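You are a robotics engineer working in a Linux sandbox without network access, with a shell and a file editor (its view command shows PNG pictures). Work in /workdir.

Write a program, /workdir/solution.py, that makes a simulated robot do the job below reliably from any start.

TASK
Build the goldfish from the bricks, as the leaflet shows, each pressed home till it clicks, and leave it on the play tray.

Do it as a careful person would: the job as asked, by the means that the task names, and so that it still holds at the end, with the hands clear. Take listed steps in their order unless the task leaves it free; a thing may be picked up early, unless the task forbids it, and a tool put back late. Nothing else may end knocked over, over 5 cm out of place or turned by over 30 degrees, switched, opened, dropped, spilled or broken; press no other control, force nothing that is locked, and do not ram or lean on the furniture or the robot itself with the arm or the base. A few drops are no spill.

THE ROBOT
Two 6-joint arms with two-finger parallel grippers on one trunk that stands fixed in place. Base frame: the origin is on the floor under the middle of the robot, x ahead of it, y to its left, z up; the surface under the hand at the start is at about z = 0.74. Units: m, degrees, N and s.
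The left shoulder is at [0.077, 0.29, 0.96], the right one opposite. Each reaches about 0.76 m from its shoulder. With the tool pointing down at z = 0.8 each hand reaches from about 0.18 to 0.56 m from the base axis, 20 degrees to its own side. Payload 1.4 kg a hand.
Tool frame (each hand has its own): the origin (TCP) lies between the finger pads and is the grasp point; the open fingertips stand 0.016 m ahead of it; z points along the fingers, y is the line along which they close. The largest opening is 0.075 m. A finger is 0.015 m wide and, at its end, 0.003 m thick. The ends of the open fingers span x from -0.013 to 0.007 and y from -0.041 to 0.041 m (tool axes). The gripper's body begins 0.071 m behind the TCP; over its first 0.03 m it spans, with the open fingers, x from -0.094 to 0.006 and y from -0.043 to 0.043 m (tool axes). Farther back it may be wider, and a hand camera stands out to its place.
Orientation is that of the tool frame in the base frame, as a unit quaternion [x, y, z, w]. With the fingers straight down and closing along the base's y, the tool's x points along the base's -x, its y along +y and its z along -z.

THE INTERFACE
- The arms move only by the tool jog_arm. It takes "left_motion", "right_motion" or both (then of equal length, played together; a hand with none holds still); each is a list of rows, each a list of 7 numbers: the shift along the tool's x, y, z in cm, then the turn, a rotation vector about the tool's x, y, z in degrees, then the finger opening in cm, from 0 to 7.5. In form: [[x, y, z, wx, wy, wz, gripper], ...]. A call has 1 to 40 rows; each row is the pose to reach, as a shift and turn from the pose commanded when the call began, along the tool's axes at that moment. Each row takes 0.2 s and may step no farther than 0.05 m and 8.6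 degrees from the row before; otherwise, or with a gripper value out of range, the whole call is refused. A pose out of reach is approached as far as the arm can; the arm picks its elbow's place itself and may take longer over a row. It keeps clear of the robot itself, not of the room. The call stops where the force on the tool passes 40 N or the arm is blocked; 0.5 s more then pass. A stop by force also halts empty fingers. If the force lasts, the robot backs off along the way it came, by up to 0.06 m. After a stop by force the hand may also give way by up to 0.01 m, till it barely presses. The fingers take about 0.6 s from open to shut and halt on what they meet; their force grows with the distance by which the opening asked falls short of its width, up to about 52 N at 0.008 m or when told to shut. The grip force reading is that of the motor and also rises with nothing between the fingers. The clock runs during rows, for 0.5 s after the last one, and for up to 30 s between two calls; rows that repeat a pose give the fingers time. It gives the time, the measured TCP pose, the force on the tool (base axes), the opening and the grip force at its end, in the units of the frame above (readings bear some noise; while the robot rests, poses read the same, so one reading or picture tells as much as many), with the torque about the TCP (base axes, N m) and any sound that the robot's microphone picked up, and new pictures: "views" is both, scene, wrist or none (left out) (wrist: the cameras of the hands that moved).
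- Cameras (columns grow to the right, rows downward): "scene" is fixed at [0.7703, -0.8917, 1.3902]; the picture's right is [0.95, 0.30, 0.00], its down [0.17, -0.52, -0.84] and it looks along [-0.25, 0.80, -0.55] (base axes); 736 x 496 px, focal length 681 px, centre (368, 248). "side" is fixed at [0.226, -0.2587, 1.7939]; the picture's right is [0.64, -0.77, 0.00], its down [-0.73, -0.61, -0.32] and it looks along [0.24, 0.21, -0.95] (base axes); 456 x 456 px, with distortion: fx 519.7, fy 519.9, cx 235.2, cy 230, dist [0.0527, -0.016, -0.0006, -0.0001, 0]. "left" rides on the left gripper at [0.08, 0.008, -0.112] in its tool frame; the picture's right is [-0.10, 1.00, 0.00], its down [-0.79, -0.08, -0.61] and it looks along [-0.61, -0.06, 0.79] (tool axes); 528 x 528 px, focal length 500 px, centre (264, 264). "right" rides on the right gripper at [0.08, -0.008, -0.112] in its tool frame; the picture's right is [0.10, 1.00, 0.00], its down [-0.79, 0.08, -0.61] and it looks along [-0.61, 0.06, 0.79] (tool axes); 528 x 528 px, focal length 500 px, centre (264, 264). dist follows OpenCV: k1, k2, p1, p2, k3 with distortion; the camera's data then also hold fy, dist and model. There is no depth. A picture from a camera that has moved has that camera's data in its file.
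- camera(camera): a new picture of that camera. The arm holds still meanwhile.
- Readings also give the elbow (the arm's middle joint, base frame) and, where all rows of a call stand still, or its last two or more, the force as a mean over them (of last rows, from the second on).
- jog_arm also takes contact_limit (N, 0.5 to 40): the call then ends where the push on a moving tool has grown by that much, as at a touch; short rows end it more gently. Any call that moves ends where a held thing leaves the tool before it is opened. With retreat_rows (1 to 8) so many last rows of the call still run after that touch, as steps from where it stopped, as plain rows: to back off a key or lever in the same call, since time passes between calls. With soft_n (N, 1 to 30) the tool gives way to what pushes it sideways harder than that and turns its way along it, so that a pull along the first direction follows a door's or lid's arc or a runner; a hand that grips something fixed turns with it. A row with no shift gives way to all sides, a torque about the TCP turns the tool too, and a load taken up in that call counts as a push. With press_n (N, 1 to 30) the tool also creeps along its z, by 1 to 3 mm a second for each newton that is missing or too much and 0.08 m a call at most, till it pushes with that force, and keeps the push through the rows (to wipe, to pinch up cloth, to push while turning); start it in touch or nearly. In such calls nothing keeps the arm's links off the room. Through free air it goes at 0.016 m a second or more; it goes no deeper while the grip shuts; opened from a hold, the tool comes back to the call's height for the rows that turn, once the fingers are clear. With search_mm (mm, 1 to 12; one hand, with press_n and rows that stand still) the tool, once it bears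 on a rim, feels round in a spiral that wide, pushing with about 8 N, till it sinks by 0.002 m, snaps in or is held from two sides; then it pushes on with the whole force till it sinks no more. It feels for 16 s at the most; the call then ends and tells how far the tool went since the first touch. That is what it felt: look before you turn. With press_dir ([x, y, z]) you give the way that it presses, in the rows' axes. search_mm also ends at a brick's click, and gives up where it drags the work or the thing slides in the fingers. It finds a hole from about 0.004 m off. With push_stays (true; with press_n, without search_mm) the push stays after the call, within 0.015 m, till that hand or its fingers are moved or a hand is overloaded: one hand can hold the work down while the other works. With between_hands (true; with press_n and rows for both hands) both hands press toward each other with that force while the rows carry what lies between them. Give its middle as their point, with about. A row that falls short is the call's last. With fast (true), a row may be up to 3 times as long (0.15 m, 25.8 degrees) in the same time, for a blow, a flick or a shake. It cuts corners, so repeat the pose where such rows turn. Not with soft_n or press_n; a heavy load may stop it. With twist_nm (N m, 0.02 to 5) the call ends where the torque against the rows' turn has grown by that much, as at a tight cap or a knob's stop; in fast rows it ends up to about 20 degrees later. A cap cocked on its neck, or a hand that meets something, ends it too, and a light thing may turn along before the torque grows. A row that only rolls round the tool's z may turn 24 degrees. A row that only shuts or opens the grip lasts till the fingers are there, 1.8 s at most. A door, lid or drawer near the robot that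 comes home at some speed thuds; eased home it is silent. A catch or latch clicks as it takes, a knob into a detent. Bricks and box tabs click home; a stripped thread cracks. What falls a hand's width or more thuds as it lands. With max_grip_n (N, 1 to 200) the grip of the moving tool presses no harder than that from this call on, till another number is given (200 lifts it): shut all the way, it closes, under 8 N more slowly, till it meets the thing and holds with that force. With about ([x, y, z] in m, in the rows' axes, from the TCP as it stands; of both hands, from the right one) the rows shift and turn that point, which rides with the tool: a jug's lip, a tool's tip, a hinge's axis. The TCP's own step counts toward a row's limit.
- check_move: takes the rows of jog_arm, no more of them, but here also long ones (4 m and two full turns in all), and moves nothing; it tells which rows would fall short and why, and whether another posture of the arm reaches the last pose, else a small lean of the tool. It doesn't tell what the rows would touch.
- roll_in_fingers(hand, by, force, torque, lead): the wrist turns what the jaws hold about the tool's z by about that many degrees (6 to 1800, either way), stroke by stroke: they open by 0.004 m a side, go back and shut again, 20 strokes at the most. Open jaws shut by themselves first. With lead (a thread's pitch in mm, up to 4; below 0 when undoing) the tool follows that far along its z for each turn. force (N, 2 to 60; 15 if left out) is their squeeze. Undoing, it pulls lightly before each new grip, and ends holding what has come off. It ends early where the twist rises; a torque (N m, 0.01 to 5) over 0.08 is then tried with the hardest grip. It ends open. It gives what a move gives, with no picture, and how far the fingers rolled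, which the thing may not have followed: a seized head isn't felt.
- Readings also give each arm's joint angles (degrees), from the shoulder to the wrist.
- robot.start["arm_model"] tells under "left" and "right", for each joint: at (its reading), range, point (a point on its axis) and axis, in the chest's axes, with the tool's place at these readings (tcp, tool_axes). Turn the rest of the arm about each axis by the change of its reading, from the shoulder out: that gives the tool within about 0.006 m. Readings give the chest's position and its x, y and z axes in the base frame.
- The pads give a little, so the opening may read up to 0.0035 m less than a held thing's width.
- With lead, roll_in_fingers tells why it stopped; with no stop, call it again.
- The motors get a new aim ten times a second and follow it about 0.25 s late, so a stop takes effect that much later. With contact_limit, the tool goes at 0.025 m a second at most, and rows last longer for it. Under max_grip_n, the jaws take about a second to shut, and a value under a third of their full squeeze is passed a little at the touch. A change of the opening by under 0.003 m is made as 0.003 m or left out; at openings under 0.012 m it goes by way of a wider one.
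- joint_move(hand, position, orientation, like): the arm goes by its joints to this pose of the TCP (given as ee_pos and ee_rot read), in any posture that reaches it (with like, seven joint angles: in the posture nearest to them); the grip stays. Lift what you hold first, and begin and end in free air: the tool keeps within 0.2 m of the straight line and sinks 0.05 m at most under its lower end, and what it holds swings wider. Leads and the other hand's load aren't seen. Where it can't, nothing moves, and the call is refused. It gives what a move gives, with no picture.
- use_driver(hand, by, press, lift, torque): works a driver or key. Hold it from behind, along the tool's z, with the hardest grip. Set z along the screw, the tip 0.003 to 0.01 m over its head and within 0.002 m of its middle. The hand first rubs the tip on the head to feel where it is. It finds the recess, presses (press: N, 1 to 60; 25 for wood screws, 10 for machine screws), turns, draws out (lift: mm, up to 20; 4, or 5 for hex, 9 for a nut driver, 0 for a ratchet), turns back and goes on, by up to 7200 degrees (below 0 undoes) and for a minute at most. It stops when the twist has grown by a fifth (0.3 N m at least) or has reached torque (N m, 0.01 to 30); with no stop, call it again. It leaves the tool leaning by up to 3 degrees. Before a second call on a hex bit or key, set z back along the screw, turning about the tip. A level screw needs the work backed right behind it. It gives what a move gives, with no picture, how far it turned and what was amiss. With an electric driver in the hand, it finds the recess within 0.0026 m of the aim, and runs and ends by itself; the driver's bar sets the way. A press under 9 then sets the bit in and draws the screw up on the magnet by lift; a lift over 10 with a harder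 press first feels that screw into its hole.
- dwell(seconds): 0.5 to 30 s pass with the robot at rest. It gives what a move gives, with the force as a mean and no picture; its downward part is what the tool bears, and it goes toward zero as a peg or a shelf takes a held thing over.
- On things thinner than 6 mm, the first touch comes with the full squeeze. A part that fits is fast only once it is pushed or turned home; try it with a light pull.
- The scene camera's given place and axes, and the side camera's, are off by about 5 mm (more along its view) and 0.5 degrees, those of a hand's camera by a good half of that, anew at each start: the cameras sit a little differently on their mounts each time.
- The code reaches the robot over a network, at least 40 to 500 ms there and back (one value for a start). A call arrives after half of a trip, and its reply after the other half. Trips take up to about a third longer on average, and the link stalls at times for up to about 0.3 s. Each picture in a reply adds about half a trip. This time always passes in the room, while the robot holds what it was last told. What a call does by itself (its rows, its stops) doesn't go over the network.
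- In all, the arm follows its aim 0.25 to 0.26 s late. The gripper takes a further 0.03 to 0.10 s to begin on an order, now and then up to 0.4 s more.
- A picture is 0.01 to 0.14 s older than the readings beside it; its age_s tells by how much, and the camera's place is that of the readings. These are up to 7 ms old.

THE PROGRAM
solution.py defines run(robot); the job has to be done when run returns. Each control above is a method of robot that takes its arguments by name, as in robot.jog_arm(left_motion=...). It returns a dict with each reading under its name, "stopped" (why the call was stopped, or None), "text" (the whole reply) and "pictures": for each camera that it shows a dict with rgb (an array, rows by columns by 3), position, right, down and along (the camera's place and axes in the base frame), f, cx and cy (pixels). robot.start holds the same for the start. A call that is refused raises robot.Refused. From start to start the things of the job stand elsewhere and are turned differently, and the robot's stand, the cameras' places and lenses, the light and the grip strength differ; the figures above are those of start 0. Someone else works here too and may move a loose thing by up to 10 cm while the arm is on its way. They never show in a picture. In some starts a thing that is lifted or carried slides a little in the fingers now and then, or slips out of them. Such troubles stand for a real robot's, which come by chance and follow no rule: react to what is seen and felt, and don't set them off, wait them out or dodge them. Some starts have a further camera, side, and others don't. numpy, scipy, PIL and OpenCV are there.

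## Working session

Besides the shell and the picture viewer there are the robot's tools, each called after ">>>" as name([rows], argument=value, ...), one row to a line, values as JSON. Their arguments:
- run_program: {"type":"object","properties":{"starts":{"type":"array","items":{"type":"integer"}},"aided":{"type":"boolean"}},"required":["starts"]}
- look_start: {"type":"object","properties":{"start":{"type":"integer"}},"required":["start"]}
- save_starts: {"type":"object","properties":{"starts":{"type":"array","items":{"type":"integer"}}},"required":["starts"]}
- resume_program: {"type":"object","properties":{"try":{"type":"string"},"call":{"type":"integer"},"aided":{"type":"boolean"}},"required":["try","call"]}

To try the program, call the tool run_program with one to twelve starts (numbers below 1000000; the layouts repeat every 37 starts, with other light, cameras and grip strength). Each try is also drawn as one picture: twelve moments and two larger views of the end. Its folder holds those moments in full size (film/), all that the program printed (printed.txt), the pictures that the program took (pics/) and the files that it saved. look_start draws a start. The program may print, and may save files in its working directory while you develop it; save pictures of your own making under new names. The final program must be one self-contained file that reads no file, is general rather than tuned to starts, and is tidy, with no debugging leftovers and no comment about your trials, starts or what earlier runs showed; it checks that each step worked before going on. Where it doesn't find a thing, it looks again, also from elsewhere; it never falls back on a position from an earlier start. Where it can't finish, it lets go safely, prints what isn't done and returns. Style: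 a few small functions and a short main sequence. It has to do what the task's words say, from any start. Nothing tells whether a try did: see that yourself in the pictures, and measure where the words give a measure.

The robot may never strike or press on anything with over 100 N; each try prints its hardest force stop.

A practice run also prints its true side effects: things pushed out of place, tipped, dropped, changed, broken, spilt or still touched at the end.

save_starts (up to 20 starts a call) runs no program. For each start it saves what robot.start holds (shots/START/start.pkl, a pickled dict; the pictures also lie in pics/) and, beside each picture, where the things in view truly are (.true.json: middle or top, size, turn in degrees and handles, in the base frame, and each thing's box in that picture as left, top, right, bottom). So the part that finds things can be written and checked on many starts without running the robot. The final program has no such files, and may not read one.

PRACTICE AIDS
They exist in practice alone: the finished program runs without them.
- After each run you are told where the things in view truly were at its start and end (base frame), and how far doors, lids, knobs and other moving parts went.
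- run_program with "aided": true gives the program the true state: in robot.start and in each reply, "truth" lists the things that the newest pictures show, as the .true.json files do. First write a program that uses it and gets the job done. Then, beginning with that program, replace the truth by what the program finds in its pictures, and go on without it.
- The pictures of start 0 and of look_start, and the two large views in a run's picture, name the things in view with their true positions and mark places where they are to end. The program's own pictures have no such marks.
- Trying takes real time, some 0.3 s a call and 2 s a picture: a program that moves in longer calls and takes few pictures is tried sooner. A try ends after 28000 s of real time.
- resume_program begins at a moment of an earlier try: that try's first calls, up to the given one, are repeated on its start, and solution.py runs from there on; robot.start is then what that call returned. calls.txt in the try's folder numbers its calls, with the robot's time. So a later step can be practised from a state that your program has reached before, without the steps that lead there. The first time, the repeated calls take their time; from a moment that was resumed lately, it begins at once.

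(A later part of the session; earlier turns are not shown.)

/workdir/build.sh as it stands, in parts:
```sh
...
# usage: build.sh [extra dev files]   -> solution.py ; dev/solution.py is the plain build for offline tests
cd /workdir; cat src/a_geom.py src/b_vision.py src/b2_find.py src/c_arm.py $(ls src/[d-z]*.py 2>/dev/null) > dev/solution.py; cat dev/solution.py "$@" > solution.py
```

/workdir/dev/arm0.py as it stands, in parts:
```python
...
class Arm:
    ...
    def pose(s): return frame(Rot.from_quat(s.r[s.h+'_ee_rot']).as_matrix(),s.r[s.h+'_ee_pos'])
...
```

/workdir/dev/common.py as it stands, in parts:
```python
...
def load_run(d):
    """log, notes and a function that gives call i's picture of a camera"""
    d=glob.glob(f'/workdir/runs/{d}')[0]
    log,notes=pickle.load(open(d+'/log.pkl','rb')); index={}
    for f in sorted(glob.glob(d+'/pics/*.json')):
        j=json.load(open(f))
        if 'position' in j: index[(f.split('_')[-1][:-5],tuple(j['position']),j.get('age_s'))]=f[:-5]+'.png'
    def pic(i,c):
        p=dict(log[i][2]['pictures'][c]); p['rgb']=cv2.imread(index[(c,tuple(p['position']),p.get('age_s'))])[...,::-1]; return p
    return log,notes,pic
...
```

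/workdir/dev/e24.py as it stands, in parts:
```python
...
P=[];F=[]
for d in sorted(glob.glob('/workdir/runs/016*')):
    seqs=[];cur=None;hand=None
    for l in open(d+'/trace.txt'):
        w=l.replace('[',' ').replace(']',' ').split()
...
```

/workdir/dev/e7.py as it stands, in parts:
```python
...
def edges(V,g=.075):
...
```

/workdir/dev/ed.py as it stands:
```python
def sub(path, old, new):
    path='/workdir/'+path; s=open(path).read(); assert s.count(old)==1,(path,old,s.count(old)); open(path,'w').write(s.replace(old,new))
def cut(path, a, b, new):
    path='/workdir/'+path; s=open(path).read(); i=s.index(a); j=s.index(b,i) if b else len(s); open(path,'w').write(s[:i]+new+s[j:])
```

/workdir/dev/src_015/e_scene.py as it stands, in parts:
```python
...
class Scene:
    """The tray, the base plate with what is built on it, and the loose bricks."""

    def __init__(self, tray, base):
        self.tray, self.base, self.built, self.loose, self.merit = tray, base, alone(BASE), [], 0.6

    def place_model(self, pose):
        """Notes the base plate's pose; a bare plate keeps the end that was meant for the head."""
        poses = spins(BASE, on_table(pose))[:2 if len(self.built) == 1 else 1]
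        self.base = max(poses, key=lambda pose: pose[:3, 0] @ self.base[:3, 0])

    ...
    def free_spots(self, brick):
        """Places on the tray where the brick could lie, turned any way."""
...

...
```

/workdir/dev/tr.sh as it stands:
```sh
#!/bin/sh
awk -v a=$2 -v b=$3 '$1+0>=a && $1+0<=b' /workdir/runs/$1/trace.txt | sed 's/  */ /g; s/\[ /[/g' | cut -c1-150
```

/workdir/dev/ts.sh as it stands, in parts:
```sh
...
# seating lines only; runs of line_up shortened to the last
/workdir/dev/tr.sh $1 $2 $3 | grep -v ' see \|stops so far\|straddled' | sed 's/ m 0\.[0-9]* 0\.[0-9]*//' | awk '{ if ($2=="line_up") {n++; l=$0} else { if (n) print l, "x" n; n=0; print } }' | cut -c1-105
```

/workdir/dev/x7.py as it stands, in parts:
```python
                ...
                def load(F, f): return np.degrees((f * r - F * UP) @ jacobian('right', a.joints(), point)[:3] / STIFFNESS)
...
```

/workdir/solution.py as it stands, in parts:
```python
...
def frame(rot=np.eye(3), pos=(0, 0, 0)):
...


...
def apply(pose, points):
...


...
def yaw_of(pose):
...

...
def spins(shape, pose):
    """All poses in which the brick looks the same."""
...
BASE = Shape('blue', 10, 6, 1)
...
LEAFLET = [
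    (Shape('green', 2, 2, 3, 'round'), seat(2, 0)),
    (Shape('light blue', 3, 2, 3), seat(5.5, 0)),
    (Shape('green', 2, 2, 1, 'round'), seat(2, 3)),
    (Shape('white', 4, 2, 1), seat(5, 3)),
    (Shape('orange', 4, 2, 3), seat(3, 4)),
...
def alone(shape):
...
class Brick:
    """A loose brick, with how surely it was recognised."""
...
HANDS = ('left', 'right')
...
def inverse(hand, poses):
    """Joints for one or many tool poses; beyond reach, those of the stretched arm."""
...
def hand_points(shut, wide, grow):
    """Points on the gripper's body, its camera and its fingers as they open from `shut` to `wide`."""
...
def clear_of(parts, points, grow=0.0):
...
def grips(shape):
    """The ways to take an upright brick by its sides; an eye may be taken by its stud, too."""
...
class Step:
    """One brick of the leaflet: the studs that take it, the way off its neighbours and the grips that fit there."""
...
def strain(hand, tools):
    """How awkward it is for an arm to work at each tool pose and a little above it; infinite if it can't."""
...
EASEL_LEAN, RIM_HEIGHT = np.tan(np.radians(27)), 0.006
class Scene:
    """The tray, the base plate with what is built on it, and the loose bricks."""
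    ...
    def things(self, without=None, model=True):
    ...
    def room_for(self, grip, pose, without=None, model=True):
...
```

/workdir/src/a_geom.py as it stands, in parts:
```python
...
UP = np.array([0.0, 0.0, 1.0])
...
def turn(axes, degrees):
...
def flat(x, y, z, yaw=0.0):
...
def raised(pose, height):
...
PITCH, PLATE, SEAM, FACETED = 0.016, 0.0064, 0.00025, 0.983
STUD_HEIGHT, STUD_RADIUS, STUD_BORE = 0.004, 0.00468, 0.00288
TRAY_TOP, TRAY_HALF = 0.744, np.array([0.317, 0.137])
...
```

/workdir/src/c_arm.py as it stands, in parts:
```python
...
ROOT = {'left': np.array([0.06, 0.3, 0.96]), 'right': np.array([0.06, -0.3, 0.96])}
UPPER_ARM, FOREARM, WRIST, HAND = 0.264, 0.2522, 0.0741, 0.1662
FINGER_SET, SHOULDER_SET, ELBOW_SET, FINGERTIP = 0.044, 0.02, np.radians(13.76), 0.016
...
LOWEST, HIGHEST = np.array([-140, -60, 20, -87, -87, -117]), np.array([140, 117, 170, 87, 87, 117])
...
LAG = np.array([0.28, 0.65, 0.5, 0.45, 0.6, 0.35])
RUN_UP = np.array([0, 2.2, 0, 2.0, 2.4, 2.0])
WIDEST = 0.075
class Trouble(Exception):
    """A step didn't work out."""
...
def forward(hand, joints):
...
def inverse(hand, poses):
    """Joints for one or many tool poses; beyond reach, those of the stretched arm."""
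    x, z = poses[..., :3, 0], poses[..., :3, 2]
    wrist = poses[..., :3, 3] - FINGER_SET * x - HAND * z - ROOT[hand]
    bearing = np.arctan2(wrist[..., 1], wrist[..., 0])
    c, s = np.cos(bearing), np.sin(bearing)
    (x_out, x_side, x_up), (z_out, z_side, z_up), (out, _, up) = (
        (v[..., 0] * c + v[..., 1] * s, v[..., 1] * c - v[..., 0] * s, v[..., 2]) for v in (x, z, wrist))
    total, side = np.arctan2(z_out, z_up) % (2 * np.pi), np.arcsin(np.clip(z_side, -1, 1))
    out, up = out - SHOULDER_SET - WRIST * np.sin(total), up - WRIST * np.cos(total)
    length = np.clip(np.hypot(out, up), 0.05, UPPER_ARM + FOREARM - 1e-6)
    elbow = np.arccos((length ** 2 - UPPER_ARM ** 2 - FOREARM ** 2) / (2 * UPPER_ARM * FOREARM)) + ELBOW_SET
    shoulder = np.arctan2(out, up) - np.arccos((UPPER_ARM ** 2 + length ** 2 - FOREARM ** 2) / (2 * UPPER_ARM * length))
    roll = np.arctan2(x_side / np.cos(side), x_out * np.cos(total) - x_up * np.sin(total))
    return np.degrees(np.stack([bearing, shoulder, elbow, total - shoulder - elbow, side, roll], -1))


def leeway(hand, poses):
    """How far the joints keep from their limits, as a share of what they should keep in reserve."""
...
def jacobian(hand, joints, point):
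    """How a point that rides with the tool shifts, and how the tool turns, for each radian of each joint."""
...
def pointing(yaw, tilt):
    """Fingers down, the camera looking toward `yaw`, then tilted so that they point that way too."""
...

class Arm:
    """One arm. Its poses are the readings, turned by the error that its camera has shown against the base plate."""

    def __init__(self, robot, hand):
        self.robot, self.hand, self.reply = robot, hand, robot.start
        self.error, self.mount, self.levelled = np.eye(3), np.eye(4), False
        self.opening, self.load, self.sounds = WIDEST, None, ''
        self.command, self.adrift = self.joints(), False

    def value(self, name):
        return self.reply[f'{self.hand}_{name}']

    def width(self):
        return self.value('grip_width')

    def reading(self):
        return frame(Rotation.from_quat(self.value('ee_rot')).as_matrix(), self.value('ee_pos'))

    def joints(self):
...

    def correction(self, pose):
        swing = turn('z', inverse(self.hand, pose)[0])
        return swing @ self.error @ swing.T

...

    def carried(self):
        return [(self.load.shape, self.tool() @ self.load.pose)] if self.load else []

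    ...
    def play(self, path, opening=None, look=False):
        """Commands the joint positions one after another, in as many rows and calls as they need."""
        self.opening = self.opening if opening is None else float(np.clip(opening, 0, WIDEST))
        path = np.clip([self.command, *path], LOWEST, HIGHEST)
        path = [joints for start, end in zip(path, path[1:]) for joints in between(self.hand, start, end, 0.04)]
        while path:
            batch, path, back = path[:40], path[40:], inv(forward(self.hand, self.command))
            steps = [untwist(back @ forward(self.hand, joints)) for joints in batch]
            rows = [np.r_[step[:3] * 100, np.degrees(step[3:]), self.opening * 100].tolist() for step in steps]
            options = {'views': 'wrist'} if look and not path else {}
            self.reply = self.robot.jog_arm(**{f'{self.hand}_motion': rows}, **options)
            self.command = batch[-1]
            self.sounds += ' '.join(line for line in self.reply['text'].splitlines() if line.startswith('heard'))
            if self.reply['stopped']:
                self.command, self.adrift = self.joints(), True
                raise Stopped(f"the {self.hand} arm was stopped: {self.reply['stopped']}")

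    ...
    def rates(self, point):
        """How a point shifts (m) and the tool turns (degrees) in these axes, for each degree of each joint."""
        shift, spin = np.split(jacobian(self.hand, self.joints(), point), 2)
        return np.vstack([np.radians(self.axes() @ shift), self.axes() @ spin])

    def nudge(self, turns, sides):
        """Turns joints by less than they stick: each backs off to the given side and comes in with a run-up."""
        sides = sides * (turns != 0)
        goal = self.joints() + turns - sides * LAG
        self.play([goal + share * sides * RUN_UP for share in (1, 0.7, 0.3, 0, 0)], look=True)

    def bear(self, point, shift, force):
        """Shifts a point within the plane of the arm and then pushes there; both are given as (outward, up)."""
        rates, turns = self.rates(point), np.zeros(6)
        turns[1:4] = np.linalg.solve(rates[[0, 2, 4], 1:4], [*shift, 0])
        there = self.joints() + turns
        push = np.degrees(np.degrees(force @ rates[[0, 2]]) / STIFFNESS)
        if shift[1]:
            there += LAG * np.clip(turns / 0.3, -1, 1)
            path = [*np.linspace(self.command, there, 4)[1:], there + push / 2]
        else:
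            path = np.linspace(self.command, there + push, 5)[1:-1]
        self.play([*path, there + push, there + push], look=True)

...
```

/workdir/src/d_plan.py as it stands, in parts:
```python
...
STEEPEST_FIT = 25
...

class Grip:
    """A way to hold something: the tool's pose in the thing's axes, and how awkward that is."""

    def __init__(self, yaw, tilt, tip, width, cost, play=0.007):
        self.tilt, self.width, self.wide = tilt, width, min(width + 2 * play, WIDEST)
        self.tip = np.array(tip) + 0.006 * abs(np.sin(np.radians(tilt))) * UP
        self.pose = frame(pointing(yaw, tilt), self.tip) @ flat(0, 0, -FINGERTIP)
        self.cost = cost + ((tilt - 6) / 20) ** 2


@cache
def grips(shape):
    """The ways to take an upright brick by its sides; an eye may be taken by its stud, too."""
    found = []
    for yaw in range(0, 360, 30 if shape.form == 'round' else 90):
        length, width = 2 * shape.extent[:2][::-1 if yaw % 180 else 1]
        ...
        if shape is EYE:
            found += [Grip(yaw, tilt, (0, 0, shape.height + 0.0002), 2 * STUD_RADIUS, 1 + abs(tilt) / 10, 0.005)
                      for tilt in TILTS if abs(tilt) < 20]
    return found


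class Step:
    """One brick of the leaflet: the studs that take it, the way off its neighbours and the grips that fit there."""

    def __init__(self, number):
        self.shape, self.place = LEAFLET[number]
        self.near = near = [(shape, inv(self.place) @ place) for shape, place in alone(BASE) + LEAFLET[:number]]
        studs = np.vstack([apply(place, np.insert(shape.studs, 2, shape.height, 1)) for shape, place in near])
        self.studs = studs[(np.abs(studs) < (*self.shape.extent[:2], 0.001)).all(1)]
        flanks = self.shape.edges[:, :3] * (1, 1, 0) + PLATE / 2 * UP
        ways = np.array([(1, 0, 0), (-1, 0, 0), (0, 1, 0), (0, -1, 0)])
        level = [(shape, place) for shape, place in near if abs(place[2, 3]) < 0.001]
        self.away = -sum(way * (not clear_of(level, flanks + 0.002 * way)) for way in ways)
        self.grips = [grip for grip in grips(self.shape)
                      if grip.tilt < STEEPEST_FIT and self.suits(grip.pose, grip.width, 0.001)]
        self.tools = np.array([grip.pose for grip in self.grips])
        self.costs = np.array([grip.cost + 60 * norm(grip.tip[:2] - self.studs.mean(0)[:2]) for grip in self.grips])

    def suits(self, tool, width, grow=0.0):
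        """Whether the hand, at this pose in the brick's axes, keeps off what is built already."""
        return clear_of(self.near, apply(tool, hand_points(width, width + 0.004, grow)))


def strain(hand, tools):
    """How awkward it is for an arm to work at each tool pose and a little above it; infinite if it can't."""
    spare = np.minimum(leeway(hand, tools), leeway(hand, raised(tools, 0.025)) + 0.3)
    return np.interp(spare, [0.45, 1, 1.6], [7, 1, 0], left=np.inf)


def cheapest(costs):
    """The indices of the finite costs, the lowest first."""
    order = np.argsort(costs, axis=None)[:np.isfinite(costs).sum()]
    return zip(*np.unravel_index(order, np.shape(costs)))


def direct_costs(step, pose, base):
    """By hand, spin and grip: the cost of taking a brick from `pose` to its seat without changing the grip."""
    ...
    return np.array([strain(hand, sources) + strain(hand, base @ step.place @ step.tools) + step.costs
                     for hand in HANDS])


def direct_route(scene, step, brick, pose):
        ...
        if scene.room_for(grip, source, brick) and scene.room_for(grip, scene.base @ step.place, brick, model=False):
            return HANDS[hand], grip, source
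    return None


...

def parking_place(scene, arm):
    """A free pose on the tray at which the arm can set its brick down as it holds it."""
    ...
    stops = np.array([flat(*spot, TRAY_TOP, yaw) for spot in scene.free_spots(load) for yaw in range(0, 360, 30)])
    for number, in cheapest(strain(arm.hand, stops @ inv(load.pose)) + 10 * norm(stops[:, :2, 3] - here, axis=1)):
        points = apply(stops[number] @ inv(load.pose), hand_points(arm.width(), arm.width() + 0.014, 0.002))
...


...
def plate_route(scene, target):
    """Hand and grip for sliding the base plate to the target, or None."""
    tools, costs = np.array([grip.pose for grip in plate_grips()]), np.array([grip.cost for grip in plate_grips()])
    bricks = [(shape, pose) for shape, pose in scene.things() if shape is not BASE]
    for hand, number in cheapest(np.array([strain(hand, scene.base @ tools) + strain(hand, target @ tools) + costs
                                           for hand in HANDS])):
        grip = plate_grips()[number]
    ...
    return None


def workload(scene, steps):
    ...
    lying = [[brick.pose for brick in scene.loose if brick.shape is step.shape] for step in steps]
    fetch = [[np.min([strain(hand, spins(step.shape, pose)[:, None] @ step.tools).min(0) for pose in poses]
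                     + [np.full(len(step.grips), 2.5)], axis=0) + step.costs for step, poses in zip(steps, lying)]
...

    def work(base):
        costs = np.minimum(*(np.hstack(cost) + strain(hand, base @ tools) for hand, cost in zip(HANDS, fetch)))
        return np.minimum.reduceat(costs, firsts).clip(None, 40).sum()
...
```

```bash
cd /workdir; cat > dev/e25.py <<'E'
from common import *
import solution as S
from solution import *
rows=[]
for d in sorted(glob.glob('/workdir/runs/016*')):
    log,notes=pickle.load(open(d+'/log.pkl','rb')); prev=None
    st={n[0]:n[2] for n in notes if n[1]=='view'}
    for l in open(d+'/trace.txt'):
        w=l.replace('[',' ').replace(']',' ').split()
        if len(w)<2: continue
        if w[1]=='attempt': aim=float(w[3])
        if w[1] in('line_up','come_ne'):
            i=int(w[0]); h=st[i]['hand']; r=log[i][2]
            q=inverse(h,frame(Rotation.from_quat(r[h+'_ee_rot']).as_matrix(),r[h+'_ee_pos'])); c=st[i]['arms'][h]['command']
            cur=(float(w[3])-aim,q,c,float(w[5]))
            if w[1]=='line_up' and abs(cur[0])<1.7 and abs(prev[0])<6 and min(cur[3],prev[3])>4.6 and abs(prev[0])>.3:
                rows.append((int(d[-3:]),i,cur[0],prev[0],*(q-prev[1]),*(q-c)))
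            prev=cur
R=np.array(rows); print(len(R))
lag=R[:,14]; res=lag-np.sign(lag)*.6
print('side lag',np.abs(lag).mean(),np.abs(lag).std(),'corr with across',np.corrcoef(res,R[:,2])[0,1],np.polyfit(res,R[:,2],1))
A=np.c_[res,R[:,4],R[:,3],R[:,9],np.sign(lag)]; x=np.linalg.lstsq(A,R[:,2],rcond=None)[0]; print(x,(A@x-R[:,2]).std(),R[:,2].std())
print(R[(R[:,0]==383)&(R[:,1]<80)][:,1:])
E
cd dev; python e25.py
```

```text
293
side lag 0.55593304053945 0.1715179547208831 corr with across 0.7044505544422632 [2.45 0.03]
[ 2.46 -0.16  0.12  0.56  0.03] 0.3468520256160904 0.5625136138552211
[[28.    0.55  1.22 -0.04 -0.01  0.01 -0.05 -0.09 -0.03 -0.04 -0.01  0.01 -0.05 -0.34 -0.03]
 [29.    1.24  0.55 -0.02  0.   -0.15  0.22  0.1  -0.02 -0.02  0.   -0.15  0.22 -0.34 -0.02]
 [30.    0.47  1.24  0.04  0.06 -0.08 -0.02 -0.25  0.04  0.04  0.06 -0.08 -0.02 -0.49  0.04]
 [31.    0.46  0.47 -0.04 -0.03  0.14 -0.06  0.1   0.11 -0.04 -0.03  0.14 -0.06 -0.36  0.11]
 [32.    0.54  0.46 -0.02 -0.05  0.08 -0.02  0.   -0.02 -0.02 -0.05  0.08 -0.02 -0.46 -0.02]
 [33.    0.45  0.54  0.07 -0.04  0.06 -0.1  -0.1   0.07  0.07 -0.04  0.06 -0.1  -0.54  0.07]
 [34.    0.65  0.45  0.02 -0.04  0.27 -0.13 -0.07 -0.05  0.02 -0.04  0.27 -0.13 -0.54 -0.05]
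 [35.    0.45  0.65  0.04 -0.19  0.25 -0.12 -0.09 -0.06  0.04 -0.37  0.25 -0.12 -0.5  -0.06]
 [38.    0.48  1.82  0.12 -0.03  0.43 -0.26 -0.38  0.1   0.12 -0.03  0.43 -0.26 -0.45  0.1 ]
 [41.   -0.28  0.94  0.13 -0.08  0.07  0.07 -0.32 -0.03  0.13 -0.26  0.07  0.07 -0.65 -0.03]
 [71.    0.31  1.3  -0.02 -0.11  0.16 -0.09 -0.22 -0.02 -0.02 -0.11  0.16 -0.09 -0.44 -0.02]
 [72.    0.51  0.31  0.    0.03 -0.    0.11  0.09 -0.01  0.    0.03 -0.    0.11 -0.42 -0.01]
 [73.    0.96  0.51 -0.04  0.08 -0.11  0.06  0.12 -0.04 -0.04  0.08 -0.11  0.06 -0.33 -0.04]
 [74.    0.72  0.96 -0.05 -0.09  0.19 -0.33  0.06 -0.03 -0.05 -0.09  0.19 -0.33 -0.26 -0.03]
 [75.    1.07  0.72 -0.    0.08  0.12  0.05  0.06 -0.02 -0.    0.08  0.12  0.05 -0.33 -0.02]
 [76.    0.73  1.07 -0.04 -0.26  0.23 -0.15 -0.2   0.12 -0.04 -0.43  0.23 -0.15 -0.48  0.12]
 [77.    0.07  0.73  0.11  0.14 -0.12  0.28 -0.2  -0.01  0.11  0.14 -0.12  0.28 -0.59 -0.01]]
```

```bash
cd /workdir; cat dev/e13.py; cat > dev/e26.py <<'E'
from common import *
import solution as S
from solution import *
log,notes,pic=load_run('016_start399')
st=[n for n in notes if n[0]==170 and n[1]=='step'][0][2]
sc=Scene(st['tray'],st['base']); sc.built=alone(BASE)+LEAFLET[:st['built']-1]; sc.loose=[Brick(LEAFLET[k][0],p,s) for k,p,s in st['loose']]
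print('tray',sc.tray[:3,3],yaw_of(sc.tray))
for b in sc.loose: print(b.shape.name,b.pose[:3,3]*1000,round(yaw_of(b.pose)),round(b.score,2))
step=Step(7); b=[b for b in sc.loose if b.shape is step.shape][0]
print([strain(h,sc.base@step.place@step.tools).min() for h in HANDS])
opts=grips(b.shape)
for g in opts:
    for h in HANDS:
        for p in spins(b.shape,b.pose)[:1]:
            s=strain(h,p@g.pose)
            if np.isfinite(s):
                pts=apply(p@g.pose,hand_points(g.width,g.wide,.002)); _,beyond,height=apply(inv(sc.tray),pts).T
                print(h,round(yaw_of(g.pose)),g.tilt,g.tip*1000,round(float(s),1),sc.room_for(g,p,b),height.min().round(4),(beyond-height*EASEL_LEAN).max().round(3),[s.name for s,q in sc.things(b) if not clear_of([(s,q)],pts)])
E
cd dev; python e26.py
```

```text
from common import *
from solution import *
SH={s.name:s for s,_ in LEAFLET}
t0=time.time(); steps=[Step(i) for i in range(17)]; print(time.time()-t0)
for st in steps: print(st.shape.name,len(st.studs),st.studs.mean(0)*1000,st.away,len(st.grips),sorted({(round(yaw_of(g.pose@flat(0,0,0,90))-90)%360) for g in st.grips}))
rng=np.random.default_rng(0)
def scene_of(s):
    T=truth(s); t=T['play tray']; tray=flat(*t['top'],t['yaw']); b=T[BASE.name]
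    sc=Scene(flat(*t['top'],wrap(t['yaw']+90,180)-90),flat(*b['centre'][:2],TRAY_TOP,b['yaw']))
    true=[(SH[n],flat(*t['centre'][:2],TRAY_TOP,t['yaw'])) for n,t in T.items() if n in SH]+[(SH['red 2x3 sloped brick'],tray@flat(-.177,.086,0)),(EYE,tray@flat(-.18,-.108,0)),(ORANGE_SLOPE,tray@flat(-.185,.023,0))]
    sc.loose=[Brick(a,p@flat(0,0,0,180*rng.integers(2))) for a,p in true]
    return sc
if __name__=='__main__':
  for s in range(37):
    sc=scene_of(s); t0=time.time(); w=workload(sc,steps); b0=sc.base
    stay=min((b0@flat(0,0,0,y) for y in (0,180)),key=w)
    best=min((p@flat(0,0,0,y) for p in sc.plate_places() for y in (0,180)),key=w); t1=time.time()
    sc.base=stay if w(stay)<w(best)+6 else best
    out=''
    for i,st in enumerate(steps):
        c=[b for b in sc.loose if b.shape is st.shape]; r=[(direct_route(sc,st,b,b.pose),b) for b in c]; r=[x for x in r if x[0]]
        if r: (h,g,_),b=r[0]; out+=f' {h[0]}{g.tilt}'
        else:
            b=c[0]
            try: (h,g,_),stop=detour(sc,st,b); h2,g2,_=direct_route(sc,st,b,stop); out+=f' [{h[0]}{g.tilt}>{h2[0]}{g2.tilt}]'
            except Trouble: out+=' FAIL'
        sc.loose.remove(b); sc.built=sc.built+[LEAFLET[i]]
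    print(s,b0[:2,3],round(wrap(yaw_of(b0)-90,180)),'w',round(w(stay)),round(w(best)),best[:2,3],round(wrap(yaw_of(best)-90,180)),out,round(t1-t0),round(time.time()-t1),flush=True)
tray [0.53 0.01 0.74] -94.0
orange 2x2 brick [ 418.23 -182.83  740.94] 84 0.98
black 1x1 round brick [429.9  200.88 739.66] 0 0.98
red 2x2 sloped brick [503.29 205.67 740.94] 84 0.95
orange 2x2 sloped brick [567.43 200.84 740.6 ] 85 0.94
orange 2x2 sloped brick [ 545.21 -132.28  740.  ] -95 0.94
white 1x2 brick [433.55 301.22 741.23] 83 0.92
red 2x3 sloped brick [632.02 185.54 739.56] -95 0.83
orange 2x4 plate [626.91 265.65 737.57] 87 0.83
orange 2x3 plate [623.42 110.82 739.19] 86 0.79
black 1x1 round brick [429.13 243.88 739.92] 0 0.68
[np.float64(0.0), np.float64(0.0)]
left 90 23 [0.   0.   3.54] 0.0 False -0.0066 0.096 []
left 90 30 [0.  0.  4.2] 0.0 False -0.0068 0.09 []
left 90 36 [0.   0.   4.73] 0.0 False -0.007 0.089 []
left 90 42 [0.   0.   5.21] 0.0 False -0.0072 0.088 []
```

```bash
cd /workdir; dev/tr.sh 016_start371 393 406;  dev/tr.sh 016_start371 482 510; dev/tr.sh 016_start378 243 275
```

```text
393 TROUBLE in see_brick the white 1x2 brick isn't where it was
393 RECOVER
396 find_model [507.8 115. 741.3 -90.1 0.2] 0.61
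396 level right [-0.33 -1.53 1.58] [508.3 115.1 741.6 -90.1 0. ]
397 noted right 5 of 5 []
397 plate [508.3 115.1 744. -90.1 0. ]
397 STEP 13 white 1x2 brick
397 take white 1x2 brick left yaw -90 tilt 2 tip [0. 0. 11.21] at [444.1 -26.1 741.7 89.3 0.7]
399 see white 1x2 brick [14.05 2.7 10.84 0.63 -1.38 1.79] 0.62
400 see white 1x2 brick [-0.66 -3.44 -1.47 0.23 0.03 0.49] 0.62
401 see white 1x2 brick [5.71 1.34 1.35 -0.26 0.11 -6.22] 0.66
402 see white 1x2 brick [2.93 1.26 -1.18 0.21 0.04 -0.43] 0.59
402 straddled [-0.62 -1.08 -1.67 0.68 0.47 -0.55]
404 load [-1.85 -2.08 4.56 -0.06 0.28 0.62] 0.61
404 held [0.14 -0.5 -0.64 -0.3 -0.52 0.21] 0.61 0.0306
405 __init_ [19.53 -9.91 3.28 3.54 -0.82 2.03] d 0.3 m 0.59 0.64 F 1.2
405 attempt aim 0.0 away [0.48 -0.88 0. ] side 1 q [-29. 74. 18. 88. -2. 59.]
406 come_ne [19.53 -9.81 3.27 3.44 -1.18 1.9 ] d 0.3 m 0.59 0.64 F 10.0
484 find_model [515.9 119.7 748.3 -84.7 0.7] 0.63
484 level left [-0.73 -2.87 -2.3 ] [514.1 120.1 748. -84.7 0. ]
485 noted left 3 of 3 []
485 plate [514.1 120.1 744. -84.7 0. ]
485 STEP 15 black 1x1 round brick
485 take black 1x1 round brick left yaw 0 tilt 16 tip [0. 0. 21.05] at [485.6 0. 739.7 -60. 0.9]
486 see black 1x1 round brick [-2. 4.61 3.72 -0.22 0.47 3.67] 0.69
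487 see black 1x1 round brick [-0.35 2.23 -0.18 -0.26 0.52 -5.98] 0.63
488 see black 1x1 round brick [0.45 -0.25 -0.21 -0.2 0.11 -4.35] 0.67
489 see black 1x1 round brick [0.06 -0.72 0.01 0.19 0.29 -4.14] 0.64
489 straddled [-0.25 -0.28 0.07 -2.38 -0.96 -3.8 ]
491 load [1.86 3.18 3.46 0.57 -0.35 0. ] 0.74
491 held [-1.63 -0.52 -1.94 -1.28 1.03 -4.23] 0.74 0.0078
492 __init_ [4.55 1.59 32.14 32.16 -0.06 0.6 ] d 0.3 m 0.72 0.63 F -1.1
492 attempt aim 0.0 away [1.37 -0.37 0. ] side 1 q [-25. 64. 30. 78. -12. 52.]
493 come_ne [2.51 -0.98 6.33 6.33 0.35 1.05] d 0.3 m 0.69 0.64 F -0.2
494 line_up [5.78 -0.18 11.88 11.9 0.26 0.15] d 0.3 m 0.7 0.64 F 1.2
495 line_up [3.41 -0.07 14.24 14.26 0.35 0.71] d 0.3 m 0.7 0.65 F 0.0
496 draw_in [0.42 -0.99 2.07 2.06 0.4 0.68] d 0.3 m 0.67 0.65 F 2.1
497 ['heard: click']
497 load [-6.92 -0.8 4.64 -0.64 4.09 0.21] 0.55
497 press_h [-3.31 4.17 3.07 3.09 0.49 4.17] d 0.3 m 0.55 0.65 F 11.6
498 press_h [-2.29 3.27 2.81 2.81 0.88 0.81] d 0.3 m 0.52 0.65 F 17.5
499 press_h [-2.35 3.09 2.79 2.78 1.26 0.89] d 0.3 m 0.54 0.65 F 20.9
500 press_h [-2.38 3.08 2.83 2.8 1.08 0.9 ] d 0.3 m 0.52 0.63 F 25.0
502 ['heard: pop']
502 find_model [512.6 117.1 753.5 -85.5 0.9] 0.28
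502 TROUBLE in see_model the base plate isn't where it was
243 DONE 14 merit 0.64 clock 672.9 real 1288
243 STEP 15 black 1x1 round brick
243 take black 1x1 round brick left yaw 0 tilt 2 tip [0. 0. 19.61] at [362.8 263. 741.3 60. 0.3]
244 see black 1x1 round brick [-9.08 0.19 1.49 0.76 -0.83 0.15] 0.65
245 see black 1x1 round brick [-0.99 -0.25 -1.86 0.23 0.72 0.9 ] 0.62
246 see black 1x1 round brick [-0.05 0.09 0.2 0.28 -0.14 1.72] 0.55
247 see black 1x1 round brick [0.45 -0.23 -0.54 0.02 0.2 2.95] 0.62
247 straddled [0.39 0.71 -0.06 0.96 0.4 2.99]
248 TROUBLE in play the left arm was stopped: stopped in row 2 (left hand): the force on the tool passed its limit at 40 N (the readings are from afte
248 RECOVER
249 ['stops so far: 1, the hardest at 40 N']
250 ['stops so far: 1, the hardest at 40 N']
252 ['stops so far: 1, the hardest at 40 N']
252 find_model [427.6 80.2 746.3 -81.1 0.4] 0.67
252 level left [-1.87 -1.42 1.95] [426.8 81. 745.8 -81.1 0. ]
253 ['stops so far: 1, the hardest at 40 N']
253 noted left 3 of 3 []
253 plate [426.8 81. 744. -81.1 0. ]
253 STEP 15 black 1x1 round brick
253 take black 1x1 round brick left yaw -270 tilt 2 tip [0. 0. 19.61] at [355.7 253.5 745.9 -60. 0.4]
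254 ['stops so far: 1, the hardest at 40 N']
254 see black 1x1 round brick [1.2 4.51 -5.84 -0.1 0.03 -5.41] 0.68
255 ['stops so far: 1, the hardest at 40 N']
255 see black 1x1 round brick [0.84 -0.54 0.66 -0.24 0.45 6.79] 0.62
256 ['stops so far: 1, the hardest at 40 N']
256 see black 1x1 round brick [-1.83 1.08 0.07 -0.06 -0.02 -5.81] 0.63
256 straddled [0.72 -1.32 -1.06 0.08 -0.78 -5.64]
257 ['stops so far: 1, the hardest at 40 N']
257 TROUBLE in take the black 1x1 round brick wasn't gripped squarely
257 RECOVER
258 ['stops so far: 1, the hardest at 40 N']
259 ['stops so far: 1, the hardest at 40 N']
260 ['stops so far: 1, the hardest at 40 N']
260 find_model [423.3 76.7 748.7 -82.3 0.6] 0.63
260 level left [-1.69 -1.98 1.93] [424.8 76.3 748.8 -82.3 0. ]
261 ['stops so far: 1, the hardest at 40 N']
261 noted left 2 of 3 []
262 ['stops so far: 1, the hardest at 40 N']
262 noted left 2 of 3 []
263 ['stops so far: 1, the hardest at 40 N']
263 noted left 2 of 3 []
264 ['stops so far: 1, the hardest at 40 N']
264 noted left 2 of 3 []
265 ['stops so far: 1, the hardest at 40 N']
265 noted left 2 of 3 []
266 ['stops so far: 1, the hardest at 40 N']
266 noted left 2 of 3 []
267 ['stops so far: 1, the hardest at 40 N']
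267 noted left 2 of 3 []
268 ['stops so far: 1, the hardest at 40 N']
268 noted left 2 of 3 []
269 ['stops so far: 1, the hardest at 40 N']
269 noted left 2 of 3 []
270 ['stops so far: 1, the hardest at 40 N']
270 noted left 2 of 3 []
271 ['stops so far: 1, the hardest at 40 N']
271 noted left 2 of 3 []
272 ['stops so far: 1, the hardest at 40 N']
272 noted left 2 of 3 []
273 ['stops so far: 1, the hardest at 40 N']
273 noted left 2 of 3 []
274 ['stops so far: 1, the hardest at 40 N']
274 noted left 2 of 3 []
274 plate [424.8 76.3 744. -82.3 0. ]
274 STEP 15 black 1x1 round brick
274 TROUBLE in fetch no loose black 1x1 round brick is to be seen
275 ['stops so far: 1, the hardest at 40 N']
```

```bash
cd /workdir; cp -r src dev/src_016; cat > /tmp/p1.py <<'E'
import sys; sys.path.insert(0,'/workdir/dev')
from ed import *
f='src/c_arm.py'
sub(f,"UPPER_ARM + FOREARM - 1e-6)","UPPER_ARM + FOREARM - 0.0012)")
cut(f,"class Arm:","    def value(self, name):",'''class Arm:
    """One arm. Its poses are the readings, put right by what its camera has shown against the base plate."""

    def __init__(self, robot, hand):
        self.robot, self.hand, self.reply = robot, hand, robot.start
        self.error, self.offset, self.mount = np.eye(3), np.zeros(3), np.eye(4)
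        self.command, self.adrift, self.lags = self.joints(), False, np.array([LAG, LAG])
        self.opening, self.load, self.clicks = WIDEST, None, 0

''')
cut(f,"    def correction(self, pose):","    def carried(self):",'''    def swing(self, poses):
        x, y = poses[..., :2, 3].reshape(-1, 2).mean(0) - ROOT[self.hand][:2]
        return np.array([(x, -y, 0), (y, x, 0), (0, 0, np.hypot(x, y))]) / np.hypot(x, y)

    def tool(self, joints=None):
        pose = frame(pos=self.offset) @ (self.reading() if joints is None else forward(self.hand, joints))
        return frame(self.swing(pose) @ self.error @ self.swing(pose).T @ pose[:3, :3], pose[:3, 3])

    def as_read(self, poses):
        """What the readings would be with the tool at one or many poses."""
        read, swing = poses.copy(), self.swing(poses)
        read[..., :3, :3] = swing @ self.error.T @ swing.T @ poses[..., :3, :3]
        read[..., :3, 3] -= self.offset
        return read

    def joints_for(self, pose):
        return inverse(self.hand, self.as_read(pose)).clip(LOWEST, HIGHEST)

    def level(self, pose, yaw=None):
        """Learns from the base plate, which lies flat on the tray but was seen at `pose`; returns where it is then."""
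        seen, swing = inv(self.tool()) @ pose, self.swing(self.tool())
        fix = turn('z', yaw_of(pose) if yaw is None else yaw) @ pose[:3, :3].T
        self.error = swing.T @ fix @ swing @ self.error
        self.offset[2] += TRAY_TOP - (self.tool() @ seen)[2, 3]
        return self.tool() @ seen

''')
sub(f,"""            self.sounds += ' '.join(line for line in self.reply['text'].splitlines() if line.startswith('heard'))
""","""            heard = ' '.join(line for line in self.reply['text'].splitlines() if line.startswith('heard'))
            self.clicks += heard.count('click') - heard.count('pop')
""")
cut(f,"        shift, spin = np.split(jacobian","        return np.vstack([np.radians",'''        shift, spin = np.split(jacobian(self.hand, self.joints(), point - self.offset), 2)
''')
cut(f,"        sides = sides * (turns != 0)","    def bear(",'''        sides, goal, which = sides * (turns != 0), self.joints() + turns, (np.int8(sides > 0), range(6))
        self.play([goal + sides * (share * RUN_UP - self.lags[which]) for share in (1, 0.7, 0.3, 0, 0)], look=True)
        short = np.clip(sides * (self.joints() - goal), -0.3, 0.3)
        self.lags[which] = np.clip(self.lags[which] + 0.3 * short, 0.4 * LAG, 1.6 * LAG)

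''')

f='src/d_plan.py'
cut(f,"class Grip:","@cache\ndef grips",'''class Grip:
    """A way to hold something: the tool's pose in the thing's axes, and how awkward that is."""

    def __init__(self, yaw, tilt, tip, width, cost, play=0.007, by_stud=False):
        self.tilt, self.width, self.wide = tilt, width, min(width + 2 * play, WIDEST)
        self.tip = np.array(tip) + 0.006 * abs(np.sin(np.radians(tilt))) * UP
        self.pose = frame(pointing(yaw, tilt), self.tip) @ flat(0, 0, -FINGERTIP)
        self.by_stud, self.approach = by_stud, raised(self.pose, -0.002 * by_stud)
        self.cost = cost + ((tilt - 6) / 20) ** 2


''')
sub(f,"2 * STUD_RADIUS, 1 + abs(tilt) / 10, 0.005)","2 * STUD_RADIUS, 1.5 + abs(tilt) / 10, 0.009, True)")
cut(f,"class Step:","def cheapest",'''class Step:
    """One brick of the leaflet: the studs that take it, the ways off its neighbours and the grips that fit there."""

    def __init__(self, shape, place, earlier):
        self.shape, self.place = shape, place
        self.near = near = [(shape, inv(self.place) @ place) for shape, place in alone(BASE) + earlier]
        studs = np.vstack([apply(place, np.insert(shape.studs, 2, shape.height, 1)) for shape, place in near])
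        self.studs = studs[(np.abs(studs) < (*self.shape.extent[:2], 0.001)).all(1)]
        self.centre = self.studs.mean(0)
        flanks = self.shape.edges[:, :3] * (1, 1, 0) + PLATE / 2 * UP
        ways = np.array([(1, 0, 0), (-1, 0, 0), (0, 1, 0), (0, -1, 0)])
        level = [(shape, place) for shape, place in near if abs(place[2, 3]) < 0.001]
        self.ways = ways[[not clear_of(level, flanks - 0.002 * way) for way in ways]]
        self.grips = [grip for grip in grips(self.shape)
                      if grip.tilt < STEEPEST_FIT and self.suits(grip.pose, grip.width, 0.001)]
        self.tools = np.array([grip.pose for grip in self.grips])
        self.costs = np.array([grip.cost + 60 * norm((grip.tip - self.centre)[:2])
                               + 2 * (not grip.by_stud and not self.suits(grip.pose, grip.width, 0.002))
                               for grip in self.grips])

    def suits(self, tool, width, grow=0.0):
        """Whether the hand, at this pose in the brick's axes or a little lower, keeps off what is built already."""
        return clear_of(self.near, apply(raised(tool, -grow * (width > 0.01)), hand_points(width, width + 0.004, grow)))


def strain(arm, tools):
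    """How awkward it is for an arm to work at each tool pose and a little above it; infinite if it can't."""
    tools = arm.as_read(tools)
    spare = np.minimum(leeway(arm.hand, tools), leeway(arm.hand, raised(tools, 0.025)) + 0.3)
    return np.interp(spare, [0.45, 1, 1.6], [7, 1, 0], left=np.inf)


''')
cut(f,"def direct_costs","def parking_place",'''def seat_costs(arm, step, base):
    """By grip, the cost of fitting a brick. Into a corner it has to be drawn along the plane of the arm."""
    seat = base @ step.place
    slants = step.ways @ seat[:3, :3].T @ arm.swing(seat)[:, 0]
    return strain(arm, seat @ step.tools) + step.costs + 15 * min(slants.max(initial=0), -slants.min(initial=0))


def direct_costs(scene, step, pose):
    """By arm, spin and grip: the cost of taking a brick from `pose` to its seat without changing the grip."""
    sources = spins(step.shape, pose)[:, None] @ step.tools
    seats = np.array([seat_costs(arm, step, scene.base) for arm in scene.arms])
    seats[seats > seats.min() + 3.5] = np.inf
    return np.array([strain(arm, sources) + seat for arm, seat in zip(scene.arms, seats)])


def direct_route(scene, step, brick, pose):
    """Arm, grip and source pose for fitting the brick in one go if it lay at `pose`, or None."""
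    for hand, spin, number in cheapest(direct_costs(scene, step, pose)):
        grip, source = step.grips[number], spins(step.shape, pose)[spin]
        if scene.room_for(grip, source, brick) and scene.room_for(grip, scene.base @ step.place, brick, model=False):
            return scene.arms[hand], grip, source
    return None


def ferry_route(scene, brick, options, target):
    """Arm, grip and source pose for moving a loose brick to the target, or None."""
    tools, costs = np.array([grip.pose for grip in options]), np.array([grip.cost for grip in options])
    sources = spins(brick.shape, brick.pose)
    costs = [strain(arm, sources[:, None] @ tools) + strain(arm, target @ tools) + costs for arm in scene.arms]
    for hand, spin, number in cheapest(np.array(costs)):
        if scene.room_for(options[number], sources[spin], brick) and scene.room_for(options[number], target, brick):
            return scene.arms[hand], options[number], sources[spin]
    return None


def detour(scene, step, brick):
    """A route to a free spot from which the brick can be fitted in one go, and the pose for it there."""
    stops = [flat(*spot, TRAY_TOP, yaw_of(scene.base) + yaw) for spot in scene.free_spots(brick)
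             for yaw in range(0, brick.shape.period, 30)]
    options = [grip for grip in grips(brick.shape) if norm(grip.tip[:2]) < 0.001 and not grip.by_stud]
    tools, costs = np.array([grip.pose for grip in options]), np.array([grip.cost for grip in options])
    fetch = [strain(arm, spins(brick.shape, brick.pose)[:, None] @ tools).min(0) + costs for arm in scene.arms]
    totals = [min((cost + strain(arm, stop @ tools)).min() for arm, cost in zip(scene.arms, fetch))
              + direct_costs(scene, step, stop).min() + norm((stop - brick.pose)[:2, 3]) for stop in stops]
    for number, in cheapest(np.array(totals)):
        route = ferry_route(scene, brick, options, stops[number])
        if route and direct_route(scene, step, brick, stops[number]):
            return route, stops[number]
    raise Trouble(f"the {brick.shape.name} can't be brought to its seat")


''')
sub(f,"strain(arm.hand, stops @ inv(load.pose))","strain(arm, stops @ inv(load.pose))")
sub(f,'"""Hand and grip for sliding','"""Arm and grip for sliding')
sub(f,"""np.array([strain(hand, scene.base @ tools) + strain(hand, target @ tools) + costs
                                           for hand in HANDS])""","""np.array([strain(arm, scene.base @ tools) + strain(arm, target @ tools) + costs
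                                           for arm in scene.arms])""")
sub(f,"return HANDS[hand], grip\n","return scene.arms[hand], grip\n")
sub(f,"strain(hand, spins(step.shape, pose)[:, None] @ step.tools).min(0) for pose","strain(arm, spins(step.shape, pose)[:, None] @ step.tools).min(0) for pose")
sub(f,"             for hand in HANDS]\n    tools","             for arm in scene.arms]\n    tools")
sub(f,"strain(hand, base @ tools) for hand, cost in zip(HANDS, fetch)","strain(arm, base @ tools) for arm, cost in zip(scene.arms, fetch)")

f='src/e_scene.py'
cut(f,'    """The tray, the base plate with','    def place_model','''    """The arms, the tray, the base plate with what is built on it, and the loose bricks."""

    def __init__(self, arms, tray, base):
        self.arms, self.tray, self.base = arms, tray, base
        self.built, self.loose, self.merit = alone(BASE), [], 0.6

''')
E
python /tmp/p1.py; grep -n "HANDS\|\.arms\|levelled\|sounds" src/*.py
```

```text
src/c_arm.py:5:HANDS = ('left', 'right')
src/d_plan.py:104:    seats = np.array([seat_costs(arm, step, scene.base) for arm in scene.arms])
src/d_plan.py:106:    return np.array([strain(arm, sources) + seat for arm, seat in zip(scene.arms, seats)])
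src/d_plan.py:114:            return scene.arms[hand], grip, source
src/d_plan.py:122:    costs = [strain(arm, sources[:, None] @ tools) + strain(arm, target @ tools) + costs for arm in scene.arms]
src/d_plan.py:125:            return scene.arms[hand], options[number], sources[spin]
src/d_plan.py:135:    fetch = [strain(arm, spins(brick.shape, brick.pose)[:, None] @ tools).min(0) + costs for arm in scene.arms]
src/d_plan.py:136:    totals = [min((cost + strain(arm, stop @ tools)).min() for arm, cost in zip(scene.arms, fetch))
src/d_plan.py:172:                                           for arm in scene.arms])):
src/d_plan.py:176:            return scene.arms[hand], grip
src/d_plan.py:185:             for arm in scene.arms]
src/d_plan.py:190:        costs = np.minimum(*(np.hstack(cost) + strain(arm, base @ tools) for arm, cost in zip(scene.arms, fetch)))
src/e_scene.py:12:        self.arms, self.tray, self.base = arms, tray, base
src/f_job.py:12:        self.robot, self.arms = robot, {hand: Arm(robot, hand) for hand in HANDS}
src/f_job.py:14:        self.scene, self.arm, self.chance = None, self.arms['left'], np.random.default_rng(0)
src/f_job.py:22:        self.arm = self.arms[hand]
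src/f_job.py:62:def overlook(job, points, weights, hands=HANDS):
src/f_job.py:66:        arm, poses = job.arms[hand], lookouts(hand)
src/f_job.py:78:    travel(job.scene, job.use(hand), pose, None if job.arms[hand].load else WIDEST)
src/f_job.py:84:    scene, arm = job.scene, job.arms[hand]
src/f_job.py:91:            unmoved = not arm.levelled and abs(known - yaw_of(pose)) < 7
src/f_job.py:93:            arm.levelled = True
src/f_job.py:130:    for arm in job.arms.values():
src/f_job.py:146:    for hand in HANDS:
src/h_seat.py:20:        arm.sounds = ''
src/h_seat.py:100:            home = self.up < (0.0013 if 'click' in self.arm.sounds else 0.0007 if count > 1 else -1)
src/z_main.py:54:            if not all(arm.levelled for arm in job.arms.values()):
```

```bash
cd /workdir; grep -l "left the tool" runs/*/printed.txt runs/*/trace.txt runs/*/calls.txt 2>/dev/null; cat > /tmp/q.py <<'E'
import sys; sys.path.insert(0,'/workdir/dev')
from common import *
log,notes=pickle.load(open('/workdir/runs/013_start29/log.pkl','rb'))
for i,l in enumerate(log):
    r=l[2]
    if 'left_ee_pos' in r and i>len(log)-12: print(i,l[0],[len(v) for k,v in l[1].items() if 'motion' in k],r['clock'],r['left_ee_pos'],r['left_grip_width'],r['right_ee_pos'],r['right_grip_width'],r['stopped'],[x for x in r['text'].split('\n') if x.startswith('heard')], list(r['pictures']))
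E
python /tmp/q.py; ls runs; grep -h " load " runs/016*/trace.txt | wc -l; for d in runs/016*; do echo $d; grep -A1 " load " $d/trace.txt | grep -B1 "__init_\|line_up\|come_ne" | grep " load " | sed 's/  */ /g' | awk '{gsub(/[\[\]]/," "); if ($3*$3+$4*$4+$5*$5>2.5) print}'; done
```

```text
runs/013_start29/printed.txt
0 start [] 0.0 [0.2413, 0.4894, 1.0034] 0.0749 [0.3223, -0.0865, 0.956] 0.0749 None [] ['scene', 'right', 'left', 'side']
1 joint_move [] 0.9 [0.2413, 0.4894, 1.0034] 0.0749 [0.3224, -0.0866, 0.956] 0.0749 None [] []
2 jog_arm [40] 9.5 [0.2413, 0.4894, 1.0034] 0.0749 [0.451, 0.0014, 0.8425] 0.0749 None [] ['right']
3 jog_arm [27] 15.7 [0.2413, 0.4894, 1.0034] 0.0749 [0.5367, -0.2008, 0.8044] 0.046 None [] ['right']
4 jog_arm [4] 17.2 [0.2413, 0.4894, 1.0034] 0.0749 [0.5373, -0.2017, 0.7796] 0.046 None [] ['right']
5 jog_arm [3] 18.6 [0.2413, 0.4894, 1.0034] 0.0749 [0.537, -0.2008, 0.7693] 0.046 None [] []
6 jog_arm [4] 20.2 [0.2413, 0.4894, 1.0034] 0.0749 [0.5367, -0.2009, 0.768] 0.0307 None [] []
7 jog_arm [7] 22.1 [0.2413, 0.4894, 1.0034] 0.0749 [0.5351, -0.2001, 0.8219] 0.0307 None [] ['right']
8 jog_arm [23] 27.2 [0.2413, 0.4894, 1.0034] 0.0749 [0.454, 0.0229, 0.8058] 0.0 stopped in row 23 (right hand): the held thing left the tool; the commanded pose is now the measured one [] ['right']
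004_start4
005_start21
006_start29
007_start13
008_start29
009_start29
010_start103
010_start29
010_start66
012_start103
012_start29
012_start66
013_start103
013_start29
013_start66
014_start103
014_start140
014_start66
015_start0
015_start13
015_start140
016_start370
016_start371
016_start373
016_start375
016_start378
016_start383
016_start390
016_start399
190
runs/016_start370
runs/016_start371
runs/016_start373
263 load  -1.88 0.08 1.46 -0.25 1.37 -0.21  0.57
284 load   0.03 1.27 2.67 -1.99 0.19 -0.49  0.48
runs/016_start375
runs/016_start378
236 load  -0.96 0.1 1.69 -0.25 -0.9 -0.   0.59
runs/016_start383
289 load  -1.58 -0.55 0.76 -0.76 0.6 -0.49  0.62
376 load   1.21 -0.24 1.45 -0.13 0.86 -0.   0.6
runs/016_start390
257 load   1.21 -0.02 1.12 -0.02 -0.06 0.29  0.51
runs/016_start399
98 load  -2.16 -0.14 1.36 -0.08 0.81 0.2   0.53
```

```bash
cd /workdir; ls runs/013_start29/pics runs/013_start29/film; python - <<'E'
import cv2,glob,numpy as np
f=sorted(glob.glob('/workdir/runs/013_start29/pics/*right.png'))[-2:]
cv2.imwrite('/workdir/dev/v.png',np.hstack([cv2.imread(x) for x in f]))
E
```

```text
runs/013_start29/film:
00_0s.png
01_0s.png
02_10s.png
03_10s.png
04_16s.png
05_16s.png
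06_22s.png
07_22s.png
08_27s.png
09_27s.png
10_27s.png
11_27s.png

runs/013_start29/pics:
000_left.json
000_left.png
000_right.json
000_right.png
000_scene.json
000_scene.png
000_side.json
000_side.png
002_right.json
002_right.png
004_right.json
004_right.png
006_right.json
006_right.png
009_right.json
009_right.png
011_right.json
011_right.png
```

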